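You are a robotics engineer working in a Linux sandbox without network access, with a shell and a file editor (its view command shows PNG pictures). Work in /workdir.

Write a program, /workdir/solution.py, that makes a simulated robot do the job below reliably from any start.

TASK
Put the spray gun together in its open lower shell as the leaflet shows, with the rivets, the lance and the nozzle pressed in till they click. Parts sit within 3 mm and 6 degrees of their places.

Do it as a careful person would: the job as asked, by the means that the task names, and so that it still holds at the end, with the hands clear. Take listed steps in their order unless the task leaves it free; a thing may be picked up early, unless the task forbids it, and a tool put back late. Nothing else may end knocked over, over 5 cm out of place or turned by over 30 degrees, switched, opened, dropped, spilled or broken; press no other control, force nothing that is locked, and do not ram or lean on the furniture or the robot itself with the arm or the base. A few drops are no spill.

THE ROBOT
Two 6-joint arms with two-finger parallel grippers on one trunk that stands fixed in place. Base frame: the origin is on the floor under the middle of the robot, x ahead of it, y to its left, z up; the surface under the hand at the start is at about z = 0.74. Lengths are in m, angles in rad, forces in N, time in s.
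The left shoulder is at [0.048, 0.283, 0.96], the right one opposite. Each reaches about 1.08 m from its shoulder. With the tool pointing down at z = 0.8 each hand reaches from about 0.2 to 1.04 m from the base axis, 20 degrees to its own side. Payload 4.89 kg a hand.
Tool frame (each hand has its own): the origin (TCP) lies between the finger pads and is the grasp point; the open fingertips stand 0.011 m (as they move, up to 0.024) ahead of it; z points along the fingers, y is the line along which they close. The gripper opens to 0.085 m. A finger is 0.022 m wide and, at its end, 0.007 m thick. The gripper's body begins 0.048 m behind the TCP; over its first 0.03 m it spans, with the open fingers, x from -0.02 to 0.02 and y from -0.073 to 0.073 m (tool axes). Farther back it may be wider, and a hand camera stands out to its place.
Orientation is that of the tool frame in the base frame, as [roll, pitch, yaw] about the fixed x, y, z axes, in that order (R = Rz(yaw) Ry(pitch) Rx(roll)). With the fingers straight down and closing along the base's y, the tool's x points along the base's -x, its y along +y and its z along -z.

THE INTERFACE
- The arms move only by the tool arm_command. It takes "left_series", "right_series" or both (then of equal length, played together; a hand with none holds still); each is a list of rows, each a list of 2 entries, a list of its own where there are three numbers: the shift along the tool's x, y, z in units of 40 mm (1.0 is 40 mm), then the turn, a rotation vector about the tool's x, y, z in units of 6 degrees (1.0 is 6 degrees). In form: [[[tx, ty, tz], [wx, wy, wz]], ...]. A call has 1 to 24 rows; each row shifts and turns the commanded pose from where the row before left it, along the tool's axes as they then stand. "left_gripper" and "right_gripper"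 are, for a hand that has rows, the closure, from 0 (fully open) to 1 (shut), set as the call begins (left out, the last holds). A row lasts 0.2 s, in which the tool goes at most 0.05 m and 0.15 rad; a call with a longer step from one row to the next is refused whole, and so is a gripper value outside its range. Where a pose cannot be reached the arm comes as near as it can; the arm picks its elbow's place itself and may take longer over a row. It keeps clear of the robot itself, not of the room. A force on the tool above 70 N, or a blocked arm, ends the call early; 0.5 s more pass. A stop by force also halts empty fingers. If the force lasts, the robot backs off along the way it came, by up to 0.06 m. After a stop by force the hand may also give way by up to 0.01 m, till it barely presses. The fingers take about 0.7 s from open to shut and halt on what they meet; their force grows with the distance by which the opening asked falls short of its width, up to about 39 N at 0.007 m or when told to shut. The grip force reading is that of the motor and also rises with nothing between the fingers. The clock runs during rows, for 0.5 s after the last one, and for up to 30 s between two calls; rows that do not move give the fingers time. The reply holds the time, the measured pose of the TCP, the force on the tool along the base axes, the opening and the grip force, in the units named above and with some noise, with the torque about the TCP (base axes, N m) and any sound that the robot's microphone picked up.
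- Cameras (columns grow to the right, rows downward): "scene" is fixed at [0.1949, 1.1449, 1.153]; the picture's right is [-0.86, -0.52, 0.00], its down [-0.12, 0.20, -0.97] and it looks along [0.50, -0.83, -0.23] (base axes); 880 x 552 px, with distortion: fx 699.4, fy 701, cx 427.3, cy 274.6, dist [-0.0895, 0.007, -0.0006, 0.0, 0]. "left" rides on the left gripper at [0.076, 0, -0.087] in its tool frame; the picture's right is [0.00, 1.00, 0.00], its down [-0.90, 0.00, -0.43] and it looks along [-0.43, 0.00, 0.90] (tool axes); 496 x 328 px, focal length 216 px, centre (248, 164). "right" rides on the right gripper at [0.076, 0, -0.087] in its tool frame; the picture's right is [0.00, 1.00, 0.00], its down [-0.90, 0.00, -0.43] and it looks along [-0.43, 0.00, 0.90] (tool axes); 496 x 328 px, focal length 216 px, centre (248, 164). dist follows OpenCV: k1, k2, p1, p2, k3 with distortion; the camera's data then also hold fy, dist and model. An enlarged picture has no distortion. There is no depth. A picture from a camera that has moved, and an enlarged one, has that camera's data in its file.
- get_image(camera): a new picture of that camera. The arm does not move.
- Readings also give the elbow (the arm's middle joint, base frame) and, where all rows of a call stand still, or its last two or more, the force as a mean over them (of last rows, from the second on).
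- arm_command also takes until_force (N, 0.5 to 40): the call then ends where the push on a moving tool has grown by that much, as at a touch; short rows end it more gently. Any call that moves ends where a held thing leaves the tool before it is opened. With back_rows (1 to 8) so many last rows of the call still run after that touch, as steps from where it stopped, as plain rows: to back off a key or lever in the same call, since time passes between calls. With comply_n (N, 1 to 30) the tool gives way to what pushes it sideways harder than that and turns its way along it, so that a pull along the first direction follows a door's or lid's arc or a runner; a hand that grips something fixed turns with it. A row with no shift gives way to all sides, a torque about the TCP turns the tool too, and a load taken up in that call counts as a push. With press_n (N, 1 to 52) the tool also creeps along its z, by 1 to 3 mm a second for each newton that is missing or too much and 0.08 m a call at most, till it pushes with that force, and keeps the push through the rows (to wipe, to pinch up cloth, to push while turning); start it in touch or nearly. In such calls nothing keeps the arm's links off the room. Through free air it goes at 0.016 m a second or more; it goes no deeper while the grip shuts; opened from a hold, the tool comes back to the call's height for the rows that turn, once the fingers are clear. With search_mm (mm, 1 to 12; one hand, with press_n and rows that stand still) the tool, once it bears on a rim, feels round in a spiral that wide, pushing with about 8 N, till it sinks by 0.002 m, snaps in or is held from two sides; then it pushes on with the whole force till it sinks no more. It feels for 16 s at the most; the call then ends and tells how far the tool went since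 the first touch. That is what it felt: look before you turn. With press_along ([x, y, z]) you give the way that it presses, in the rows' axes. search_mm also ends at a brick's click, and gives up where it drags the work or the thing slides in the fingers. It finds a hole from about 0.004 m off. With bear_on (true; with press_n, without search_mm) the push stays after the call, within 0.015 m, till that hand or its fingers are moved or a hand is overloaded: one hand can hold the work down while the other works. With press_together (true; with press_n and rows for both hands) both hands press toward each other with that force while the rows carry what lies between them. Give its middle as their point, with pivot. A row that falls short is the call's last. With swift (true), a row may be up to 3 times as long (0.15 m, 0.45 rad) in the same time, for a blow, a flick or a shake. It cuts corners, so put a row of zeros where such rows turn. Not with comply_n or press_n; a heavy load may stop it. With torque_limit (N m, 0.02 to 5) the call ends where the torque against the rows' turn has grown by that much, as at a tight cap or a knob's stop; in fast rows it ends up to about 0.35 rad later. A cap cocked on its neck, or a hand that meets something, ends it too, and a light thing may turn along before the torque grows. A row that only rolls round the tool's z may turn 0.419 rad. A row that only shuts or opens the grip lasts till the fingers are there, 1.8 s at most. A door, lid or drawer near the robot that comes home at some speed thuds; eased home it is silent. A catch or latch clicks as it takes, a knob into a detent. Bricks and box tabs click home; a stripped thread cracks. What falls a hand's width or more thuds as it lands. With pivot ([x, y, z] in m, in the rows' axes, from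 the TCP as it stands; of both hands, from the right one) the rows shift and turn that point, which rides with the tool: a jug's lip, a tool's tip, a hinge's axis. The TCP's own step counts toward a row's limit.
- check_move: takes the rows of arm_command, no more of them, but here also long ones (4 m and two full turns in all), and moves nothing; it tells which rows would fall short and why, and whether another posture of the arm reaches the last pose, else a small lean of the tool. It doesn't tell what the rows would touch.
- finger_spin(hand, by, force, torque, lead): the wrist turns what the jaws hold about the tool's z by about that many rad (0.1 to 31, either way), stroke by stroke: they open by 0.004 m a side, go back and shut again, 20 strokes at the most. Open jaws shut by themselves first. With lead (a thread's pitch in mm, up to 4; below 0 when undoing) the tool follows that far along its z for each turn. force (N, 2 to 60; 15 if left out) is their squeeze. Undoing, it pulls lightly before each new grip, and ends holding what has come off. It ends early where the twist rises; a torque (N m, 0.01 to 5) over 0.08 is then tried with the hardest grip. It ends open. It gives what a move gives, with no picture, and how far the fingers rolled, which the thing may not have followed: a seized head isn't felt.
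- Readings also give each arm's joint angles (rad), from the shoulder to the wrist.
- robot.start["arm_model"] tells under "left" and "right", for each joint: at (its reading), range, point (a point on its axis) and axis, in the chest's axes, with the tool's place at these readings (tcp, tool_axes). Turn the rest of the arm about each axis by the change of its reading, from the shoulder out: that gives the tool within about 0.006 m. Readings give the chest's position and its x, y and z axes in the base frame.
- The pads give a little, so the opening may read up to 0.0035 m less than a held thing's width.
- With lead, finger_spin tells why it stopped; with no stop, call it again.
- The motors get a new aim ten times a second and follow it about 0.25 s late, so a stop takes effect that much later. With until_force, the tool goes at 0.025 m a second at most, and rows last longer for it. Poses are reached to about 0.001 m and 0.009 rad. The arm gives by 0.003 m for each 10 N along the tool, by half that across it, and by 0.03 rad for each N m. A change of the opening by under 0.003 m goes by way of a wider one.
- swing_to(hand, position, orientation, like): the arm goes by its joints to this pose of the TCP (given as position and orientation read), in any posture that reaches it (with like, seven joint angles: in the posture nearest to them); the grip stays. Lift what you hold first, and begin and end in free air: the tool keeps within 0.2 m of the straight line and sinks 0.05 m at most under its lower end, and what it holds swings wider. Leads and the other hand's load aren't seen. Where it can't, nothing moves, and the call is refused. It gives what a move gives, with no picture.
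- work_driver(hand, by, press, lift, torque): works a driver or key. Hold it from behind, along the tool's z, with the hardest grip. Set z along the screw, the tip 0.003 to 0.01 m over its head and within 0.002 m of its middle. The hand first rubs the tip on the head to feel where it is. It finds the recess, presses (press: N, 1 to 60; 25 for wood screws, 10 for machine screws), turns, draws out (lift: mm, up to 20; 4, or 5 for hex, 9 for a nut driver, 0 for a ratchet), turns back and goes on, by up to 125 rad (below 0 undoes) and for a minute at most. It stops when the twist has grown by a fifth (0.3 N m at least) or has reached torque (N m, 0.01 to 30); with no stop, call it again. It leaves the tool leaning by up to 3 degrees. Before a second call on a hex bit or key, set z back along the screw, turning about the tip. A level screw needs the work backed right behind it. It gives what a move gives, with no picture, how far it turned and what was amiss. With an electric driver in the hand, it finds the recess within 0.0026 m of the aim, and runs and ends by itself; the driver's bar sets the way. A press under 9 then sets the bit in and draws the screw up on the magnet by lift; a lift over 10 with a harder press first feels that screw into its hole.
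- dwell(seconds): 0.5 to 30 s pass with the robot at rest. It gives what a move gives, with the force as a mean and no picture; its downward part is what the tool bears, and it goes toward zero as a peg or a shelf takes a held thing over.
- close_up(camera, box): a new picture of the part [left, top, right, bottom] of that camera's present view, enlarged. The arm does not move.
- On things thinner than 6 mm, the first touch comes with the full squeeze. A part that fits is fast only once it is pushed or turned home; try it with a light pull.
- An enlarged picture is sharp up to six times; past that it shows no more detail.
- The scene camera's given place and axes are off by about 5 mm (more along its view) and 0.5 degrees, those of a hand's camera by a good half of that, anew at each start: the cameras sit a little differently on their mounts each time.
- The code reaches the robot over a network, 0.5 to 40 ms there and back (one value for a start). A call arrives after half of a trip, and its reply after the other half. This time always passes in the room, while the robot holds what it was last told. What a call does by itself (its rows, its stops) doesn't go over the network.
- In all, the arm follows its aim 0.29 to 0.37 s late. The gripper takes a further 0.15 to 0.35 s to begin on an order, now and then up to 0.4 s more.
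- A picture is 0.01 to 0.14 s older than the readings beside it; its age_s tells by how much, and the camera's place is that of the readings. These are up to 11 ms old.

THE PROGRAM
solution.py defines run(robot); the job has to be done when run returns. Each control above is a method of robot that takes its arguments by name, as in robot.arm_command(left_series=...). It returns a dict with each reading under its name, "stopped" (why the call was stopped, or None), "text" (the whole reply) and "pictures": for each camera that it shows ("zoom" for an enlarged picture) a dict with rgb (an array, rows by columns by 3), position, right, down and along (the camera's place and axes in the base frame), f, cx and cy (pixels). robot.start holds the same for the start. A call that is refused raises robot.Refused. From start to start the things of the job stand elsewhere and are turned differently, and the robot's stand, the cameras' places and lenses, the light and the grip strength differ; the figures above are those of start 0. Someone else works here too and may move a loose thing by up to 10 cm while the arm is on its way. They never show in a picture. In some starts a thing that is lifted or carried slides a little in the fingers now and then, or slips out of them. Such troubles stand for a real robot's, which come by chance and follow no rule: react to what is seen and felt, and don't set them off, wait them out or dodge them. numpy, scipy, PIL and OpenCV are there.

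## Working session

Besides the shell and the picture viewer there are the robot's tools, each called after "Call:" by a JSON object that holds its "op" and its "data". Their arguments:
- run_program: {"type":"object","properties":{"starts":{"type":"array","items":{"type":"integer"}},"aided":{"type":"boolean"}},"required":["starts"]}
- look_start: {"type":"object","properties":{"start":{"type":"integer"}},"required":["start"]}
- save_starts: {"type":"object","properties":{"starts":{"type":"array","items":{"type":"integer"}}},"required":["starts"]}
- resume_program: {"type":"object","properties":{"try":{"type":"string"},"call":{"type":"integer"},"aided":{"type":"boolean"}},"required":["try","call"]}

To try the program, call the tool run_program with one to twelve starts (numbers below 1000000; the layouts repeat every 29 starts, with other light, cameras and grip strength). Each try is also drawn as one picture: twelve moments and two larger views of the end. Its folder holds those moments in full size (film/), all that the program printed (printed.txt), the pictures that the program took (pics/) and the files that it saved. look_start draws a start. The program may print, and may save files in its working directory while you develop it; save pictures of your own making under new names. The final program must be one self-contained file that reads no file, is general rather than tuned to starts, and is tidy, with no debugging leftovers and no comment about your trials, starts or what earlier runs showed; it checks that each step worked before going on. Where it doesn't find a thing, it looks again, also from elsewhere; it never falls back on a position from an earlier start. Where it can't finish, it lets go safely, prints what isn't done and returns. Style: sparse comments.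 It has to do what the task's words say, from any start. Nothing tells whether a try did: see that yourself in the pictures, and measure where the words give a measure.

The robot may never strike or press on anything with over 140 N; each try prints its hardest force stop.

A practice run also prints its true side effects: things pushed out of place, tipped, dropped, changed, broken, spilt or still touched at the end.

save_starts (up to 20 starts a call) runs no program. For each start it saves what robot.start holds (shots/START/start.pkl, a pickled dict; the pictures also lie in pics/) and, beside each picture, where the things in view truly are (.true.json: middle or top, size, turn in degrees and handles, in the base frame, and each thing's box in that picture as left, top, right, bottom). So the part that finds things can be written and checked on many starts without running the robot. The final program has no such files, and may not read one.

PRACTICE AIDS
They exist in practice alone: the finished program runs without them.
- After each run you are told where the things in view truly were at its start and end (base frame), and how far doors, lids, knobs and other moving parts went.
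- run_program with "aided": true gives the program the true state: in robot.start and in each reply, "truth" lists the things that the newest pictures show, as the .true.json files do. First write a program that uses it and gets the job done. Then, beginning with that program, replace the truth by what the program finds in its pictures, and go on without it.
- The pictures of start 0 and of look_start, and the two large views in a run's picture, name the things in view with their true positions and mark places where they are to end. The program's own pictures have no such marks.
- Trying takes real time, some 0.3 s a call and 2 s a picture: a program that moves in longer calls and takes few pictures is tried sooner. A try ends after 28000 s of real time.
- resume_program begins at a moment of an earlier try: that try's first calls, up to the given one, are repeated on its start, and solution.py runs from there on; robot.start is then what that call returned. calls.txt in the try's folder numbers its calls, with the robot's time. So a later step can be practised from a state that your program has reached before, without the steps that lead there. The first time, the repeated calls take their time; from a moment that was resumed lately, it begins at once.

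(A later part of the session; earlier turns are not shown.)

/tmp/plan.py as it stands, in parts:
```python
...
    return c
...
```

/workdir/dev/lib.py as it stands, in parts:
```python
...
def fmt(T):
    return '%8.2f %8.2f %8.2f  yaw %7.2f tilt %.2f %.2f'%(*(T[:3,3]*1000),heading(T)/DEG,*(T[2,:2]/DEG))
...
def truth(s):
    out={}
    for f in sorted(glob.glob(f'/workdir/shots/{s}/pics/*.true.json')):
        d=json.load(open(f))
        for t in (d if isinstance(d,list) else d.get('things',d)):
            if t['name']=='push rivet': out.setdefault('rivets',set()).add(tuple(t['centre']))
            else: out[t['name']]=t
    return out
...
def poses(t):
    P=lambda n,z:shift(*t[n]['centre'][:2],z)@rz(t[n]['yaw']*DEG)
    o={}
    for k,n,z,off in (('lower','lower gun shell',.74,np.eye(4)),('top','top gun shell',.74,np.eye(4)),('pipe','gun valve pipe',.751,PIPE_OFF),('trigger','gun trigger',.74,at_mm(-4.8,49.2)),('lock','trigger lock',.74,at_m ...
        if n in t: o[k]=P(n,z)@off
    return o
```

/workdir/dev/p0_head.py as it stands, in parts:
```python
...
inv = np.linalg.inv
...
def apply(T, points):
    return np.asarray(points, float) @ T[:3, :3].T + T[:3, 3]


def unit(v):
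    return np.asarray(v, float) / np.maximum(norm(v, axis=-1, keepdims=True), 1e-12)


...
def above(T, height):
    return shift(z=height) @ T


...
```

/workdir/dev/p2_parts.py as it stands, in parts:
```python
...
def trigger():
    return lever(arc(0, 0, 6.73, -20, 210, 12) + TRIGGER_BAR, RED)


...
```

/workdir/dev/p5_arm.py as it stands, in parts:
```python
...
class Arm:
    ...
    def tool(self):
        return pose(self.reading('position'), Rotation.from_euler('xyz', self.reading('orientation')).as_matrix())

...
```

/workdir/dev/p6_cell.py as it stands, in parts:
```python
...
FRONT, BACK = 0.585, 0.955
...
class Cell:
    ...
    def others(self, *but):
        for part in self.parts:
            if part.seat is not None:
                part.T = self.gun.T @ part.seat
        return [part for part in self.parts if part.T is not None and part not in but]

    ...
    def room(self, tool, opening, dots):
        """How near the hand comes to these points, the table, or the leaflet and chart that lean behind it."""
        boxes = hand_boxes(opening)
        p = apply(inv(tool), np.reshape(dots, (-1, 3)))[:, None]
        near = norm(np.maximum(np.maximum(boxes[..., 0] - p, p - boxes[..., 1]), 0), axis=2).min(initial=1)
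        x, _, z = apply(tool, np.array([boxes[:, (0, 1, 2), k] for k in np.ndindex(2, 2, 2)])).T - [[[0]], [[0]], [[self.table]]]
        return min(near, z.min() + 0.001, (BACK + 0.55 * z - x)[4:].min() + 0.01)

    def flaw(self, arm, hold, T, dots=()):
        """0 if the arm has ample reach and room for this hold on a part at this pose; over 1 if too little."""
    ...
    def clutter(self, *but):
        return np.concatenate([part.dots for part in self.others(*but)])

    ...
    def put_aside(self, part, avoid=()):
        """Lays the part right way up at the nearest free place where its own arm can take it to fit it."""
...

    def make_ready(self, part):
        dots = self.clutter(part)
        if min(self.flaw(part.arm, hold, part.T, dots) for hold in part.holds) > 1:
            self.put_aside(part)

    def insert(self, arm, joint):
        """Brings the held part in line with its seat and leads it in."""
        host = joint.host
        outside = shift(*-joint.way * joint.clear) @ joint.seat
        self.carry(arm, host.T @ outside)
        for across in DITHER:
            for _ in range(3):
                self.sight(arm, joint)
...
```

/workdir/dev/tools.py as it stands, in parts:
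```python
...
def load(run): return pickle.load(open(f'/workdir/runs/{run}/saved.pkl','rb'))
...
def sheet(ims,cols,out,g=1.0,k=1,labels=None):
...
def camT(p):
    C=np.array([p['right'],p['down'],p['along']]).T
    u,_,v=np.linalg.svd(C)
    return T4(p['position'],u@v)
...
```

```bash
                *((f'fitting the {part.name}', partial(self.fit_inside, part)) for part in (self.pipe, self.lock, self.trigger)),
                ('fitting the top shell', self.fit_top),
                *((f'pressing in {part.name}', partial(self.fit_rivet, part, hole)) for part, hole in zip(self.rivets, HOLES)),
                ('plugging in the lance', partial(self.plug_in, self.lance, self.pipe, PIPE_MOUTH, LANCE_SHOULDER)),
                ('plugging in the nozzle', partial(self.plug_in, self.nozzle, self.lance, LANCE_MOUTH, NOZZLE_SHOULDER)),
                ('setting the trigger straight', self.straighten_trigger)]

    def withdraw(self):
        """Empties the hands, gently if it can, and parks the arms."""
        for _ in range(2):
            with suppress(Mishap, self.robot.Refused):
                self.let_go()
        for arm in (self.right, self.left):
            with suppress(Mishap, self.robot.Refused):
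                if arm.load:
                    arm.move(above(arm.aim, -0.08), step=0.004, until_force=4)
                    self.release(arm)
                arm.travel(arm.park, opening=0.085)
E
python3 - <<'E'
s=open('/workdir/dev/p0_head.py').read()
s=s.replace('import cv2\n','from contextlib import suppress\nfrom functools import partial\nfrom itertools import islice\n\nimport cv2\n',1)
open('/workdir/dev/p0_head.py','w').write(s)
s=open('/workdir/dev/x_dev.py').read()
a=s.index('def checkpoint'); 
s=s[:a]+'''def checkpoint(c, name):
    st = dict(table=c.table, lens={a.name: (a.lens.mount, a.lens.gains) for a in (c.left, c.right)},
              parts={p.name: (p.T, p.seat) for p in c.parts}, n=c.robot.n, name=name,
              hands={a.name: (a.load.name if a.load else None, a.held, a.span) for a in (c.left, c.right)},
              doubt={p.name: (bool(p.doubtful), p.taken_from) for p in c.parts})
    STATES[name] = pickle.loads(pickle.dumps(st))
    note('CHECKPOINT', name, c.robot.n)


def restore(c, st):
    c.table = st['table']; c.robot.n = st['n']
    if 'top shell' not in st['parts']:
        c.parts.remove(c.top); c.gun.name, c.gun.shape = 'gun', top_shell(32)
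    by = {p.name: p for p in c.parts}
    for a in (c.left, c.right):
        a.lens.mount, a.lens.gains = st['lens'][a.name]
        n, a.held, a.span = st['hands'][a.name]; a.load = by.get(n)
    for p in c.parts:
        p.T, p.seat = st['parts'][p.name]
        p.doubtful, p.taken_from = st['doubt'][p.name]
    if c.nozzle.T is not None:
        c.rack.shape = rack(False)


import traceback
_note = note
CUR = []


def note(*a):
    _note(*a)
    if a[0] == 'MISHAP' and CUR:
        checkpoint(CUR[0], 'm%d' % CUR[0].robot.n)


def verdict(c):
    """True places against the gun's frame, from a last look."""
    seen = {}
    for arm, y in ((c.left, 0.1), (c.right, -0.15)):
        c.make_way(arm)
        arm.travel(shift(0.74, y, 1.06) @ DOWN, opening=0.085)
        for t in c.robot.get_image(camera=arm.name).get('truth') or []:
            if 'centre' in t and 'lead' not in t['name'] and 'plug' not in t['name']:
                seen[t['name'], tuple(np.round(t['centre'], 2)) if 'rivet' in t['name'] else 0] = t
        arm.travel(arm.park)
    note('AFTER', [(t['name'], t['centre'], t['yaw'], t['tilt']) for t in seen.values()])
    g = seen.get(('lower gun shell', 0))
    if g:
        G = shift(*g['centre'][:2], 0.74) @ rz(g['yaw'] * DEG)
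        note('INGUN', ' | '.join('%s %s %d' % (t['name'].split()[-1], ','.join('%.0f' % v for v in apply(inv(G), t['centre']) * 1000), wrap((t['yaw'] - g['yaw']) * DEG) / DEG) for t in seen.values()))


def dev_run(robot, state=None, first=0, last=99, recover=False):
    c = Job(Spy(robot)); CUR.append(c)
    if state:
        restore(c, state)
    try:
        for k, (name, step) in enumerate(c.steps()):
            if first <= k <= last:
                if recover and k == first:
                    def step(step=step, flag=[]):
                        if not flag:
                            flag.append(1); raise Mishap('resumed')
                        step()
                c.persist(step)
                checkpoint(c, 's%d' % k)
        print('done', c.latest['t'], c.robot.n)
    except Exception as e:
        print('trouble', k, name, repr(e)[:80])
        note('TROUBLE', name, traceback.format_exc() if not isinstance(e, (Trouble, Mishap)) else e)
    try:
        c.withdraw()
        verdict(c)
    except Exception as e:
        note('aftermath', repr(e))
    dump(states=STATES)
'''
open('/workdir/dev/x_dev.py','w').write(s)
open('/workdir/dev/e9.py','w').write('''

def run(robot):
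    dev_run(robot)
''')
s=open('/workdir/rs.py').read()
s=s.replace('# rs.py RUN CHECKPOINT step1 step2 ...','# rs.py RUN CHECKPOINT first [last]')
a=s.index("open('/workdir/dev/e_res.py'"); b=s.index("print('resume'")
s=s[:a]+'''open('/workdir/dev/e_res.py', 'w').write(f\'\'\'

def run(robot):
    dev_run(robot, {plain(st)}, {", ".join((steps + ["99"])[:2])}, {name.startswith("m")})
\'\'\')
import os; os.system('/workdir/mk.sh x_dev.py e_res.py')
'''+s[b:]
open('/workdir/rs.py','w').write(s)
E
cat > mk.sh <<'E'
#!/bin/bash
cd /workdir/dev; cat p0_head.py p1_shape.py p2_parts.py p3_fit.py p4_find.py p5_arm.py p6_cell.py p7_job.py "$@" > ../solution.py; python3 -m py_compile ../solution.py
E
./mk.sh x_dev.py e9.py
cat > /tmp/plan.py <<'E'
import sys,pickle,time
exec(open('/workdir/dev/lib.py').read())
for f in ('p5_arm','p6_cell','p7_job'): exec(compile(open(f'/workdir/dev/{f}.py').read(),f,'exec'))
def note(*a):
    if a[0] in ('aside','no place aside'): print('   ',*a[:4])
def fmt(T): return '[%.0f %.0f %.0f yaw %.0f]'%(*(T[:3,3]*1000),heading(T)/DEG)
class Rb:
    Refused=Exception
class Sim(Job):
    def take(s,arm,part,hold): arm.load=part
    def set_down(s,arm,place): arm.load=None
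    def measure(s,*a): pass
    def slide_gun(s,goal):
        way=s.sweep(s.gun.T,goal); s.clear_away(way)
        h=s.choose(s.gun,goal); print('    slide',fmt(s.gun.T),'->',fmt(goal),'flaws %.2f %.2f'%(s.flaw(s.left,h,s.gun.T,s.clutter(s.gun)),s.flaw(s.left,h,goal)),[p.name for p in s.in_the_way(way)]); s.gun.T=goal
def make(k):
    r=Rb(); r.start=pickle.load(open(f'/workdir/shots/{k}/start.pkl','rb')); c=Sim(r); P=poses(truth(k))
    for p,n in ((c.gun,'lower'),(c.top,'top'),(c.pipe,'pipe'),(c.trigger,'trigger'),(c.lock,'lock'),(c.lance,'lance')): p.T=P.get(n)
    c.rack.T=shift(.93,-.245,.74)@rz(-90*DEG); c.rack.shape=rack(False); c.nozzle.T=c.rack.T@RACK_NOZZLE
    for part, place in zip(c.rivets, RACK_RIVETS): part.T = pose((c.rack.T @ place)[:3, 3]) @ TIP_DOWN
    return c
def one(k):
    c=make(k); t0=time.time(); print('start',k); out=[]
    for p in (c.pipe,c.lock,c.trigger,c.top):
        if p.T is None: continue
        c.bring_gun_near(); c.make_ready(p); g=c.gun.T@c.joints[p].seat; h=c.choose(p,g)
        out.append('%s %d %.2f %.2f'%(p.name[-4:],p.holds.index(h),c.flaw(p.arm,h,p.T,c.clutter(p)),c.flaw(p.arm,h,g))); p.seat=c.joints[p].seat
    c.parts.remove(c.top); c.gun.shape=top_shell(32)
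    c.turn_gun(); print('   ',' | '.join(out),'lance',fmt(c.lance.T),'t %.0f'%(time.time()-t0))
if __name__=='__main__':
    for k in sys.argv[1:]: one(int(k))
E
nproc; for k in 0 1 2 3; do python3 /tmp/plan.py $k > /tmp/pl_$k.txt 2>&1 & done; wait; cat /tmp/pl_[0-3].txt
```

```text
2
start 0
    aside lance right [620 -190 751 yaw -90]
    slide [848 13 740 yaw -90] -> [745 50 740 yaw -95] flaws 0.00 0.00 []
    slide [745 50 740 yaw -95] -> [745 50 740 yaw 90] flaws 0.00 0.00 []
    pipe 2 0.00 0.00 | lock 0 0.00 0.00 | gger 0 0.00 0.00 | hell 0 0.00 0.00 lance [620 -190 751 yaw -90] t 3
start 1
    aside lance right [620 -190 751 yaw -90]
    slide [815 20 740 yaw -102] -> [745 50 740 yaw -95] flaws 0.00 0.00 []
    slide [745 50 740 yaw -95] -> [745 50 740 yaw 90] flaws 0.00 0.00 []
    pipe 0 0.00 0.00 | lock 0 0.00 0.00 | gger 0 0.00 0.00 | hell 0 0.00 0.00 lance [620 -190 751 yaw -90] t 3
start 2
    aside lance right [620 -190 751 yaw -90]
    slide [822 34 740 yaw -93] -> [745 50 740 yaw -95] flaws 0.00 0.00 []
    slide [745 50 740 yaw -95] -> [745 50 740 yaw 90] flaws 0.00 0.00 []
    pipe 0 0.00 0.00 | lock 0 0.00 0.00 | gger 0 0.00 0.00 | hell 0 0.00 0.00 lance [620 -190 751 yaw -90] t 3
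start 3
    slide [898 9 740 yaw -92] -> [855 30 740 yaw -90] flaws 0.00 0.00 []
    aside lance right [700 -160 751 yaw -165]
    slide [855 30 740 yaw -90] -> [745 50 740 yaw -95] flaws 0.00 0.00 []
    slide [745 50 740 yaw -95] -> [745 50 740 yaw 90] flaws 0.00 0.00 []
    pipe 2 0.00 0.00 | lock 0 0.00 0.00 | gger 0 0.00 0.00 | hell 0 0.00 0.00 lance [700 -160 751 yaw -165] t 5
```

```bash
cd /workdir && (python3 /tmp/plan.py $(seq 4 16) > /tmp/pl_a.txt 2>&1 & python3 /tmp/plan.py $(seq 17 28) > /tmp/pl_b.txt 2>&1; wait); cat /tmp/pl_a.txt /tmp/pl_b.txt | grep -v 'slide \[745 50 740 yaw -95\].*0.00 0.00 \[\]' | sed -e 's/ 0.00 0.00//g' -e 's/ 740 yaw//g' -e 's/ 751 yaw//g' | tr -d '\n' | sed 's/start/\nstart/g' | sed 's/   */ /g'
```

```text
start 4 aside lance right [660 -190 -75] slide [821 32 -95] -> [745 50 -95] flaws [] pipe 0 | lock 0 | gger 0 | hell 0 lance [660 -190 -75] t 1
start 5 slide [878 14 -96] -> [855 10 -80] flaws [] aside lance right [680 -160 -45] slide [855 10 -80] -> [745 50 -95] flaws [] pipe 1 | lock 0 | gger 1 | hell 0 lance [680 -160 -45] t 3
start 6 slide [885 26 -93] -> [855 30 -90] flaws [] aside lance right [660 -190 -75] slide [855 30 -90] -> [745 50 -95] flaws [] pipe 2 | lock 0 | gger 0 | hell 0 lance [660 -190 -75] t 3
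start 7 aside lance right [620 -190 -90] slide [838 26 -85] -> [745 50 -95] flaws [] pipe 0 | lock 0 | gger 0 | hell 0 lance [620 -190 -90] t 1
start 8 aside lance right [660 -160 -45] slide [848 13 -90] -> [745 50 -95] flaws [] pipe 2 | lock 0 | gger 0 | hell 0 lance [660 -160 -45] t 1
start 9 aside lance right [620 -190 -90] slide [839 44 -93] -> [745 50 -95] flaws [] pipe 0 | lock 0 | gger 0 | hell 0 lance [620 -190 -90] t 1
start 10 slide [869 46 -106] -> [855 50 -90] flaws [] aside lance right [620 -190 -90] slide [855 50 -90] -> [745 50 -95] flaws [] pipe 1 | lock 0 | gger 0 | hell 1 lance [620 -190 -90] t 3
start 11 slide [864 39 -92] -> [855 30 -90] flaws [] aside lance right [620 -190 -90] slide [855 30 -90] -> [745 50 -95] flaws [] pipe 2 | lock 0 | gger 0 | hell 0 lance [620 -190 -90] t 3
start 12 aside lance right [660 -190 -75] slide [848 27 -87] -> [745 50 -95] flaws [] pipe 1 | lock 0 | gger 0 | hell 0 lance [660 -190 -75] t 1
start 13 aside lance right [640 -190 -75] slide [838 22 -83] -> [745 50 -95] flaws [] pipe 0 | lock 0 | gger 0 | hell 0 lance [640 -190 -75] t 1
start 14 slide [892 19 -78] -> [855 10 -80] flaws [] aside lance right [620 -190 -90] slide [855 10 -80] -> [745 50 -95] flaws [] pipe 1 | lock 0 | gger 1 | hell 0 lance [620 -190 -90] t 3
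start 15 slide [873 19 -100] -> [855 30 -90] flaws [] aside lance right [660 -160 -45] slide [855 30 -90] -> [745 50 -95] flaws [] pipe 2 | lock 0 | gger 0 | hell 0 lance [660 -160 -45] t 3
start 16 aside lance right [680 -160 -45] slide [861 42 -82] -> [745 50 -95] flaws [] pipe 1 | lock 0 | gger 0 | hell 1 lance [680 -160 -45] t 1
start 17 aside lance right [660 -160 -45] slide [836 14 -82] -> [745 50 -95] flaws [] pipe 0 | lock 0 | gger 0 | hell 0 lance [660 -160 -45] t 1
start 18 aside valve pipe left [905 226 -90] aside lance right [620 -190 -90] slide [800 20 -84] -> [745 50 -95] flaws [] pipe 0 | lock 0 | gger 0 | hell 0 lance [620 -190 -90] t 2
start 19 aside lance right [680 -160 -45] slide [841 9 -87] -> [745 50 -95] flaws [] pipe 1 | lock 0 | gger 0 | hell 0 lance [680 -160 -45] t 1
start 20 aside lance right [660 -190 -75] slide [823 12 -82] -> [745 50 -95] flaws [] pipe 0 | lock 0 | gger 0 | hell 0 lance [660 -190 -75] t 1
start 21 aside valve pipe left [921 306 -60] aside lance right [620 -190 -90] slide [831 20 -78] -> [745 50 -95] flaws [] pipe 0 | lock 0 | gger 0 | hell 0 lance [620 -190 -90] t 2
start 22 aside lance right [700 -160 -165] slide [840 10 -89] -> [745 50 -95] flaws [] pipe 1 | lock 0 | gger 0 | hell 0 lance [700 -160 -165] t 1
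start 23 no place aside valve pipe 0 aside lance right [660 -190 -75] slide [844 35 -77] -> [745 50 -95] flaws [] pipe 0 11.23 0.00 | lock 0 | gger 0 | hell 1 lance [660 -190 -75] t 2
start 24 aside lance right [620 -190 -90] slide [808 9 -92] -> [745 50 -95] flaws [] pipe 0 | lock 0 | gger 0 | hell 0 lance [620 -190 -90] t 1
start 25 slide [876 41 -96] -> [855 50 -90] flaws [] aside lance right [620 -190 -90] slide [855 50 -90] -> [745 50 -95] flaws [] pipe 1 | lock 0 | gger 0 | hell 1 lance [620 -190 -90] t 3
start 26 aside lance right [620 -190 -90] slide [845 52 -95] -> [745 50 -95] flaws [] pipe 1 | lock 0 | gger 0 | hell 0 lance [620 -190 -90] t 1
start 27 aside lance right [640 -190 -75] slide [853 22 -84] -> [745 50 -95] flaws [] pipe 1 | lock 0 | gger 0 | hell 0 lance [640 -190 -75] t 1
start 28 aside lance right [620 -190 -90] slide [864 56 -79] -> [745 50 -95] flaws [] pipe 0 | lock 0 | gger 0 | hell 1 lance [620 -190 -90] t 1
```

```bash
cd /workdir && cat > /tmp/lf.py <<'E'
exec(open('/workdir/dev/lib.py').read())
ims=[]
for k in (18,21,23,2,3,14):
    st=pickle.load(open(f'shots/{k}/start.pkl','rb')); P=poses(truth(k)); print(k,fmt(P['pipe']))
    p=st['pictures']['scene']; C=tl.camT(p)
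    K=np.array([[p['f'],0,p['cx']],[0,p.get('fy',p['f']),p['cy']],[0,0,1]]); dist=np.array(p['dist'])
    x,y=np.meshgrid(np.arange(1.25,0.7,-0.0012),np.arange(0.55,-0.15,-0.0012),indexing='ij')
    Q=apply(inv(C),np.dstack([x,y,0*x+.74]).reshape(-1,3))
    uv=cv2.projectPoints(Q,np.zeros(3),np.zeros(3),K,dist)[0].reshape(*x.shape,2).astype(np.float32)
    im=cv2.remap(p['rgb'],uv,None,cv2.INTER_LINEAR)
    for X in (0.9,0.95,1.0,1.05):
        r=int((1.25-X)/0.0012); im[r,::3]=(255,0,255)
    for Y in (0,0.1,0.2,0.3,0.4):
        r=int((0.55-Y)/0.0012); im[::3,r]=(0,0,255)
    ims.append(im)
tl.sheet(ims,3,'s1.png',0.8,1,[18,21,23,2,3,14])
E
python3 /tmp/lf.py
```

```text
18   875.40   254.36   751.00  yaw  -85.93 tilt 0.00 0.00
21   929.78   298.80   751.00  yaw  -88.93 tilt 0.00 0.00
23   949.33   293.43   751.00  yaw  -75.93 tilt 0.00 0.00
2   830.56   279.02   751.00  yaw  -97.93 tilt 0.00 0.00
3   903.78   241.80   751.00  yaw  -88.93 tilt 0.00 0.00
14   809.78   234.73   751.00  yaw  -95.93 tilt 0.00 0.00
```

View /workdir/pics/s1.png

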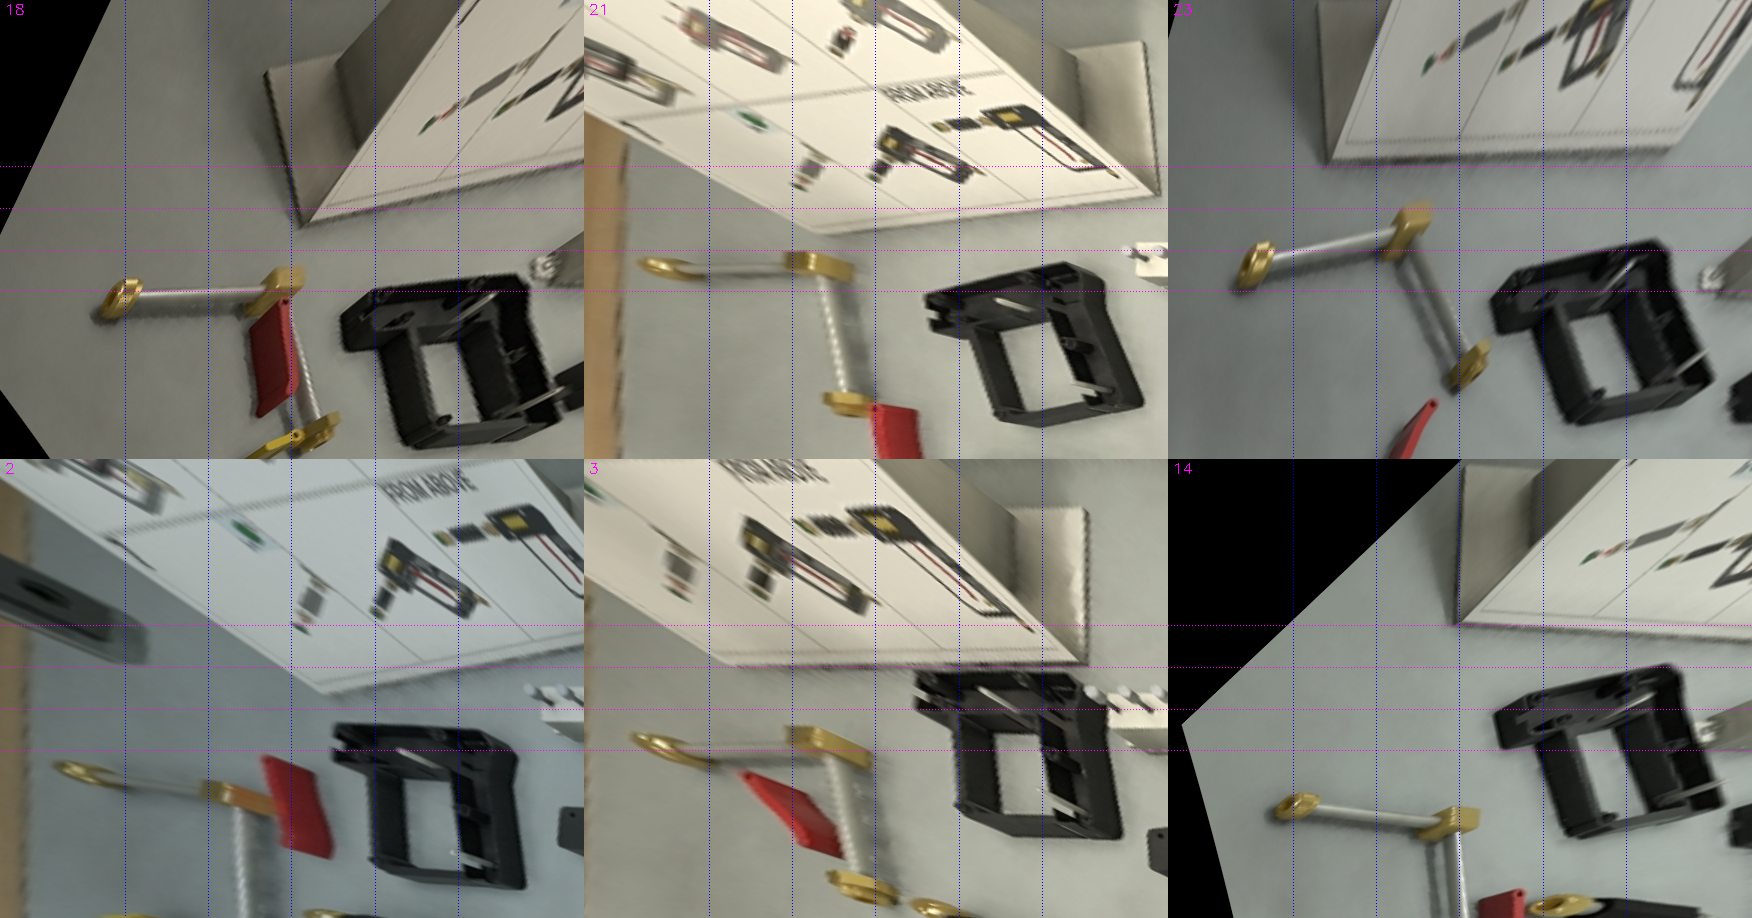

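```bash
cd /workdir && cat > /tmp/lf2.py <<'E'
exec(open('/tmp/plan.py').read().split("if __name__")[0])
st=pickle.load(open('shots/0/start.pkl','rb')); p=st['pictures']['scene']; C=tl.camT(p)
K=np.array([[p['f'],0,p['cx']],[0,p.get('fy',p['f']),p['cy']],[0,0,1]]); dist=np.array(p['dist'])
def ray(u,v): return C[:3,:3]@np.r_[cv2.undistortPoints(np.float32([[[u,v]]]),K,dist).ravel(),1]
def on(u,v): r=ray(u,v); return C[:3,3]+r*(.74-C[2,3])/r[2]
a,b=on(293,356),on(419,289); e=unit(b-a); r=ray(212,195); t=C[:3,3]+r*((a-C[:3,3])@e)/(r@e); print(a,b,t,t-a)
for k in (18,21,23):
    c=make(k); P=c.pipe; d=c.clutter(P)
    print(k,[round(c.flaw(c.left,h,P.T,d),2) for h in P.holds+P.spare[:3]],[round(c.room(P.T@h.T,h.width+.008,d)*1000,1) for h in P.holds+P.spare[:3]], 'trigger in pipe frame',fmt(inv(P.T)@c.trigger.T))
E
python3 /tmp/lf2.py
```

```text
[0.98100253 0.29335541 0.74      ] [ 1.03816501 -0.21043678  0.74      ] [1.13622128 0.31096722 1.00994297] [0.15521875 0.0176118  0.26994297]
18 [np.float64(1.33), np.float64(1.33), np.float64(1.33), np.float64(1.33), np.float64(1.33), 0.0] [np.float64(0.0), np.float64(0.0), np.float64(0.0), np.float64(0.0), np.float64(0.0), np.float64(5.0)] trigger in pipe frame [12 -27 -11 yaw -4]
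21 [np.float64(3.58), np.float64(4.64), np.float64(5.84), np.float64(0.77), np.float64(0.77), np.float64(2.94)] [np.float64(-3.4), np.float64(-5.0), np.float64(-6.8), np.float64(0.9), np.float64(0.9), np.float64(-2.4)] trigger in pipe frame [108 -176 -11 yaw 1]
23 [np.float64(11.23), np.float64(11.58), np.float64(12.09), np.float64(15.79), np.float64(15.79), np.float64(8.83)] [np.float64(-14.8), np.float64(-15.4), np.float64(-16.1), np.float64(-21.7), np.float64(-21.7), np.float64(-11.2)] trigger in pipe frame [-13 -210 -11 yaw -48]
```

```bash
cd /workdir && python3 - <<'E'
s=open('dev/p6_cell.py').read()
s=s.replace('''        x, _, z = apply(tool, np.array([boxes[:, (0, 1, 2), k] for k in np.ndindex(2, 2, 2)])).T - [[[0]], [[0]], [[self.table]]]
        return min(near, z.min() + 0.001, (BACK + 0.55 * z - x)[4:].min() + 0.01)
''','''        x, _, z = apply(above(tool, -self.table), [boxes[:, (0, 1, 2), k] for k in np.ndindex(2, 2, 2)]).T
        back = max(BACK + 0.02, tool[0, 3] + 0.04)
        return min(near, z.min() + 0.001, (back + 0.58 * z - x).min())
''')
s=s.replace('''    def make_ready(self, part):
        dots = self.clutter(part)
        if min(self.flaw(part.arm, hold, part.T, dots) for hold in part.holds) > 1:
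            self.put_aside(part)
''','''    def make_ready(self, part):
        """If the part can't be taken as it lies, shifts the loose neighbours that hinder, or else the part itself."""
        def hindered(dots):
            return min(self.flaw(part.arm, hold, part.T, dots) for hold in part.holds) > 1

        if hindered(self.clutter(part)) and not hindered(()):
            for other in self.others(part, self.gun, self.rack, self.nozzle, *self.rivets):
                if other.seat is None and hindered(other.dots):
                    self.put_aside(other)
        if hindered(self.clutter(part)):
            self.put_aside(part)
''')
open('dev/p6_cell.py','w').write(s)
E
python3 /tmp/plan.py 18 21 23 && ./mk.sh x_dev.py e9.py
```

```text
start 18
    aside trigger left [829 285 740 yaw -90]
    aside lance right [620 -190 751 yaw -90]
    slide [800 20 740 yaw -84] -> [745 50 740 yaw -95] flaws 0.00 0.00 []
    slide [745 50 740 yaw -95] -> [745 50 740 yaw 90] flaws 0.00 0.00 []
    pipe 0 0.00 0.00 | lock 0 0.00 0.00 | gger 0 0.00 0.00 | hell 0 0.00 0.00 lance [620 -190 751 yaw -90] t 2
start 21
    aside lance right [620 -190 751 yaw -90]
    slide [831 20 740 yaw -78] -> [745 50 740 yaw -95] flaws 0.00 0.00 []
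    slide [745 50 740 yaw -95] -> [745 50 740 yaw 90] flaws 0.00 0.00 []
    pipe 0 0.00 0.00 | lock 0 0.00 0.00 | gger 0 0.00 0.00 | hell 0 0.00 0.00 lance [620 -190 751 yaw -90] t 2
start 23
    aside lance right [660 -190 751 yaw -75]
    slide [844 35 740 yaw -77] -> [745 50 740 yaw -95] flaws 0.00 0.00 []
    slide [745 50 740 yaw -95] -> [745 50 740 yaw 90] flaws 0.00 0.00 []
    pipe 0 0.00 0.00 | lock 0 0.00 0.00 | gger 0 0.00 0.00 | hell 1 0.00 0.00 lance [660 -190 751 yaw -75] t 1
```

Call:
{"op": "run_program", "data": {"starts": [0,5,11,18], "aided": true}}

```text
start 0: the program ran to its end; ended at 794 s after 504 calls; force stops 0; side effects: none; picture: runs/026_start0/film.png
truly, at the start (base frame, m): lower gun shell middle [0.848, 0.013, 0.754], turned -90.0 degrees; gun valve pipe middle [0.789, 0.301, 0.751], turned 130.0 degrees; gun trigger middle [0.775, 0.255, 0.75], turned -80.0 degrees; trigger lock middle [0.76, 0.428, 0.75], turned -71.0 degrees; top gun shell middle [0.788, -0.272, 0.748], turned -91.0 degrees; push rivet middle [0.93, -0.137, 0.76], turned 180.0 degrees; push rivet middle [0.93, -0.173, 0.76], turned 180.0 degrees; push rivet middle [0.93, -0.209, 0.76], turned 180.0 degrees; push rivet middle [0.93, -0.245, 0.76], turned 180.0 degrees; push rivet middle [0.93, -0.281, 0.76], turned 180.0 degrees; short lance middle [0.638, 0.007, 0.751], turned 20.0 degrees; lance nozzle middle [0.93, -0.338, 0.773], turned -167.0 degrees; black lead middle [0.693, -0.436, 0.743]; black plug middle [0.78, -0.415, 0.746], turned -90.0 degrees; black plug middle [0.78, -0.457, 0.746], turned -90.0 degrees; red lead middle [0.697, -0.53, 0.743]
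truly, at the end (base frame, m): lower gun shell middle [0.754, 0.048, 0.754], turned 90.0 degrees; gun valve pipe middle [0.776, 0.033, 0.756], turned -34.0 degrees; gun trigger middle [0.756, 0.057, 0.754], turned 90.0 degrees; trigger lock middle [0.818, 0.103, 0.755], turned 90.0 degrees; top gun shell middle [0.754, 0.048, 0.764], turned 90.0 degrees; push rivet middle [0.761, 0.103, 0.762], turned 179.0 degrees; push rivet middle [0.675, 0.068, 0.762], turned 178.0 degrees; push rivet middle [0.828, 0.009, 0.762], turned 180.0 degrees; push rivet middle [0.676, -0.043, 0.762], turned 178.0 degrees; push rivet middle [0.706, -0.022, 0.762], turned 177.0 degrees; short lance middle [0.69, -0.17, 0.756], turned -80.0 degrees; lance nozzle middle [0.69, -0.266, 0.755], turned -41.0 degrees; black lead middle [0.693, -0.436, 0.743]; black plug middle [0.78, -0.415, 0.746], turned -90.0 degrees; red lead middle [0.697, -0.53, 0.743]; black plug middle [0.78, -0.457, 0.746], turned -90.0 degrees
the nozzle did not click; trying again
done 782.4 499

start 5: the program ran to its end; ended at 743 s after 483 calls; force stops 0; side effects: none; picture: runs/026_start5/film.png
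truly, at the start (base frame, m): lower gun shell middle [0.878, 0.014, 0.754], turned -96.0 degrees; gun valve pipe middle [0.837, 0.303, 0.751], turned 126.0 degrees; gun trigger middle [0.725, 0.221, 0.75], turned -66.0 degrees; trigger lock middle [0.685, 0.395, 0.75], turned -83.0 degrees; top gun shell middle [0.746, -0.269, 0.748], turned -98.0 degrees; push rivet middle [0.93, -0.137, 0.76], turned 180.0 degrees; push rivet middle [0.93, -0.173, 0.76], turned 180.0 degrees; push rivet middle [0.93, -0.209, 0.76], turned 180.0 degrees; push rivet middle [0.93, -0.245, 0.76], turned 180.0 degrees; push rivet middle [0.93, -0.281, 0.76], turned 180.0 degrees; short lance middle [0.722, 0.03, 0.751], turned 17.0 degrees; lance nozzle middle [0.93, -0.338, 0.773], turned -167.0 degrees; black lead middle [0.693, -0.436, 0.743]; black plug middle [0.78, -0.415, 0.746], turned -90.0 degrees; black plug middle [0.78, -0.457, 0.746], turned -90.0 degrees; red lead middle [0.697, -0.53, 0.743]
truly, at the end (base frame, m): lower gun shell middle [0.745, 0.049, 0.754], turned 90.0 degrees; gun valve pipe middle [0.768, 0.035, 0.756], turned -34.0 degrees; gun trigger middle [0.747, 0.059, 0.754], turned 91.0 degrees; trigger lock middle [0.809, 0.105, 0.755], turned 91.0 degrees; top gun shell middle [0.745, 0.049, 0.764], turned 90.0 degrees; push rivet middle [0.752, 0.105, 0.762], turned 156.0 degrees; push rivet middle [0.666, 0.069, 0.762], turned 180.0 degrees; push rivet middle [0.819, 0.01, 0.762], turned 180.0 degrees; push rivet middle [0.668, -0.042, 0.762], turned 176.0 degrees; push rivet middle [0.698, -0.021, 0.762], turned 179.0 degrees; short lance middle [0.683, -0.169, 0.756], turned -61.0 degrees; lance nozzle middle [0.683, -0.265, 0.756], turned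 124.0 degrees; black lead middle [0.693, -0.436, 0.743]; black plug middle [0.78, -0.415, 0.746], turned -90.0 degrees; red lead middle [0.697, -0.53, 0.743]; black plug middle [0.78, -0.457, 0.746], turned -90.0 degrees
done 726.0 475

start 11: the program ran to its end; ended at 836 s after 580 calls; force stops 0; side effects: none; picture: runs/026_start11/film.png
truly, at the start (base frame, m): lower gun shell middle [0.864, 0.039, 0.754], turned -92.0 degrees; gun valve pipe middle [0.747, 0.341, 0.751], turned 114.0 degrees; gun trigger middle [0.677, 0.258, 0.75], turned -68.0 degrees; trigger lock middle [0.779, 0.341, 0.75], turned -59.0 degrees; top gun shell middle [0.751, -0.249, 0.748], turned -77.0 degrees; push rivet middle [0.93, -0.137, 0.76], turned 180.0 degrees; push rivet middle [0.93, -0.173, 0.76], turned 180.0 degrees; push rivet middle [0.93, -0.209, 0.76], turned 180.0 degrees; push rivet middle [0.93, -0.245, 0.76], turned 180.0 degrees; push rivet middle [0.93, -0.281, 0.76], turned 180.0 degrees; short lance middle [0.692, 0.058, 0.751], turned 15.0 degrees; lance nozzle middle [0.93, -0.338, 0.773], turned -167.0 degrees; black lead middle [0.693, -0.436, 0.743]; black plug middle [0.78, -0.415, 0.746], turned -90.0 degrees; black plug middle [0.78, -0.457, 0.746], turned -90.0 degrees; red lead middle [0.697, -0.53, 0.743]
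truly, at the end (base frame, m): lower gun shell middle [0.75, 0.046, 0.754], turned 90.0 degrees; gun valve pipe middle [0.773, 0.032, 0.756], turned -34.0 degrees; gun trigger middle [0.751, 0.056, 0.754], turned 91.0 degrees; trigger lock middle [0.813, 0.102, 0.755], turned 92.0 degrees; top gun shell middle [0.75, 0.046, 0.764], turned 90.0 degrees; push rivet middle [0.757, 0.102, 0.762], turned -168.0 degrees; push rivet middle [0.67, 0.066, 0.762], turned 176.0 degrees; push rivet middle [0.824, 0.008, 0.762], turned -179.0 degrees; push rivet middle [0.673, -0.045, 0.762], turned 179.0 degrees; push rivet middle [0.703, -0.024, 0.762], turned -178.0 degrees; short lance middle [0.688, -0.172, 0.756], turned -26.0 degrees; lance nozzle middle [0.688, -0.268, 0.755], turned 169.0 degrees; black lead middle [0.693, -0.436, 0.743]; black plug middle [0.78, -0.415, 0.746], turned -90.0 degrees; red lead middle [0.697, -0.53, 0.743]; black plug middle [0.78, -0.457, 0.746], turned -90.0 degrees
the left hand did not arrive; trying again
the left hand did not arrive; trying again
the trigger was not gripped; trying again
done 819.4 572

start 18: the program ran to its end; ended at 678 s after 431 calls; force stops 0; side effects: none; picture: runs/026_start18/film.png
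truly, at the start (base frame, m): lower gun shell middle [0.8, 0.02, 0.754], turned -84.0 degrees; gun valve pipe middle [0.787, 0.302, 0.751], turned 109.0 degrees; gun trigger middle [0.8, 0.236, 0.75], turned -90.0 degrees; trigger lock middle [0.693, 0.242, 0.75], turned -67.0 degrees; top gun shell middle [0.76, -0.262, 0.748], turned -69.0 degrees; push rivet middle [0.93, -0.137, 0.76], turned 180.0 degrees; push rivet middle [0.93, -0.173, 0.76], turned 180.0 degrees; push rivet middle [0.93, -0.209, 0.76], turned 180.0 degrees; push rivet middle [0.93, -0.245, 0.76], turned 180.0 degrees; push rivet middle [0.93, -0.281, 0.76], turned 180.0 degrees; short lance middle [0.622, -0.018, 0.751], turned 14.0 degrees; lance nozzle middle [0.93, -0.338, 0.773], turned -167.0 degrees; black lead middle [0.693, -0.436, 0.743]; black plug middle [0.78, -0.415, 0.746], turned -90.0 degrees; black plug middle [0.78, -0.457, 0.746], turned -90.0 degrees; red lead middle [0.697, -0.53, 0.743]
truly, at the end (base frame, m): lower gun shell middle [0.749, 0.047, 0.754], turned 90.0 degrees; gun valve pipe middle [0.772, 0.032, 0.756], turned -34.0 degrees; gun trigger middle [0.75, 0.057, 0.754], turned 91.0 degrees; trigger lock middle [0.813, 0.102, 0.755], turned 90.0 degrees; top gun shell middle [0.749, 0.047, 0.764], turned 90.0 degrees; push rivet middle [0.756, 0.103, 0.762], turned -178.0 degrees; push rivet middle [0.669, 0.068, 0.762], turned -177.0 degrees; push rivet middle [0.823, 0.008, 0.762], turned 180.0 degrees; push rivet middle [0.671, -0.043, 0.762], turned -180.0 degrees; push rivet middle [0.701, -0.022, 0.762], turned 179.0 degrees; short lance middle [0.685, -0.17, 0.756], turned -28.0 degrees; lance nozzle middle [0.685, -0.267, 0.755], turned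 36.0 degrees; black lead middle [0.693, -0.436, 0.743]; black plug middle [0.78, -0.415, 0.746], turned -90.0 degrees; red lead middle [0.697, -0.53, 0.743]; black plug middle [0.78, -0.457, 0.746], turned -90.0 degrees
done 661.0 423
```

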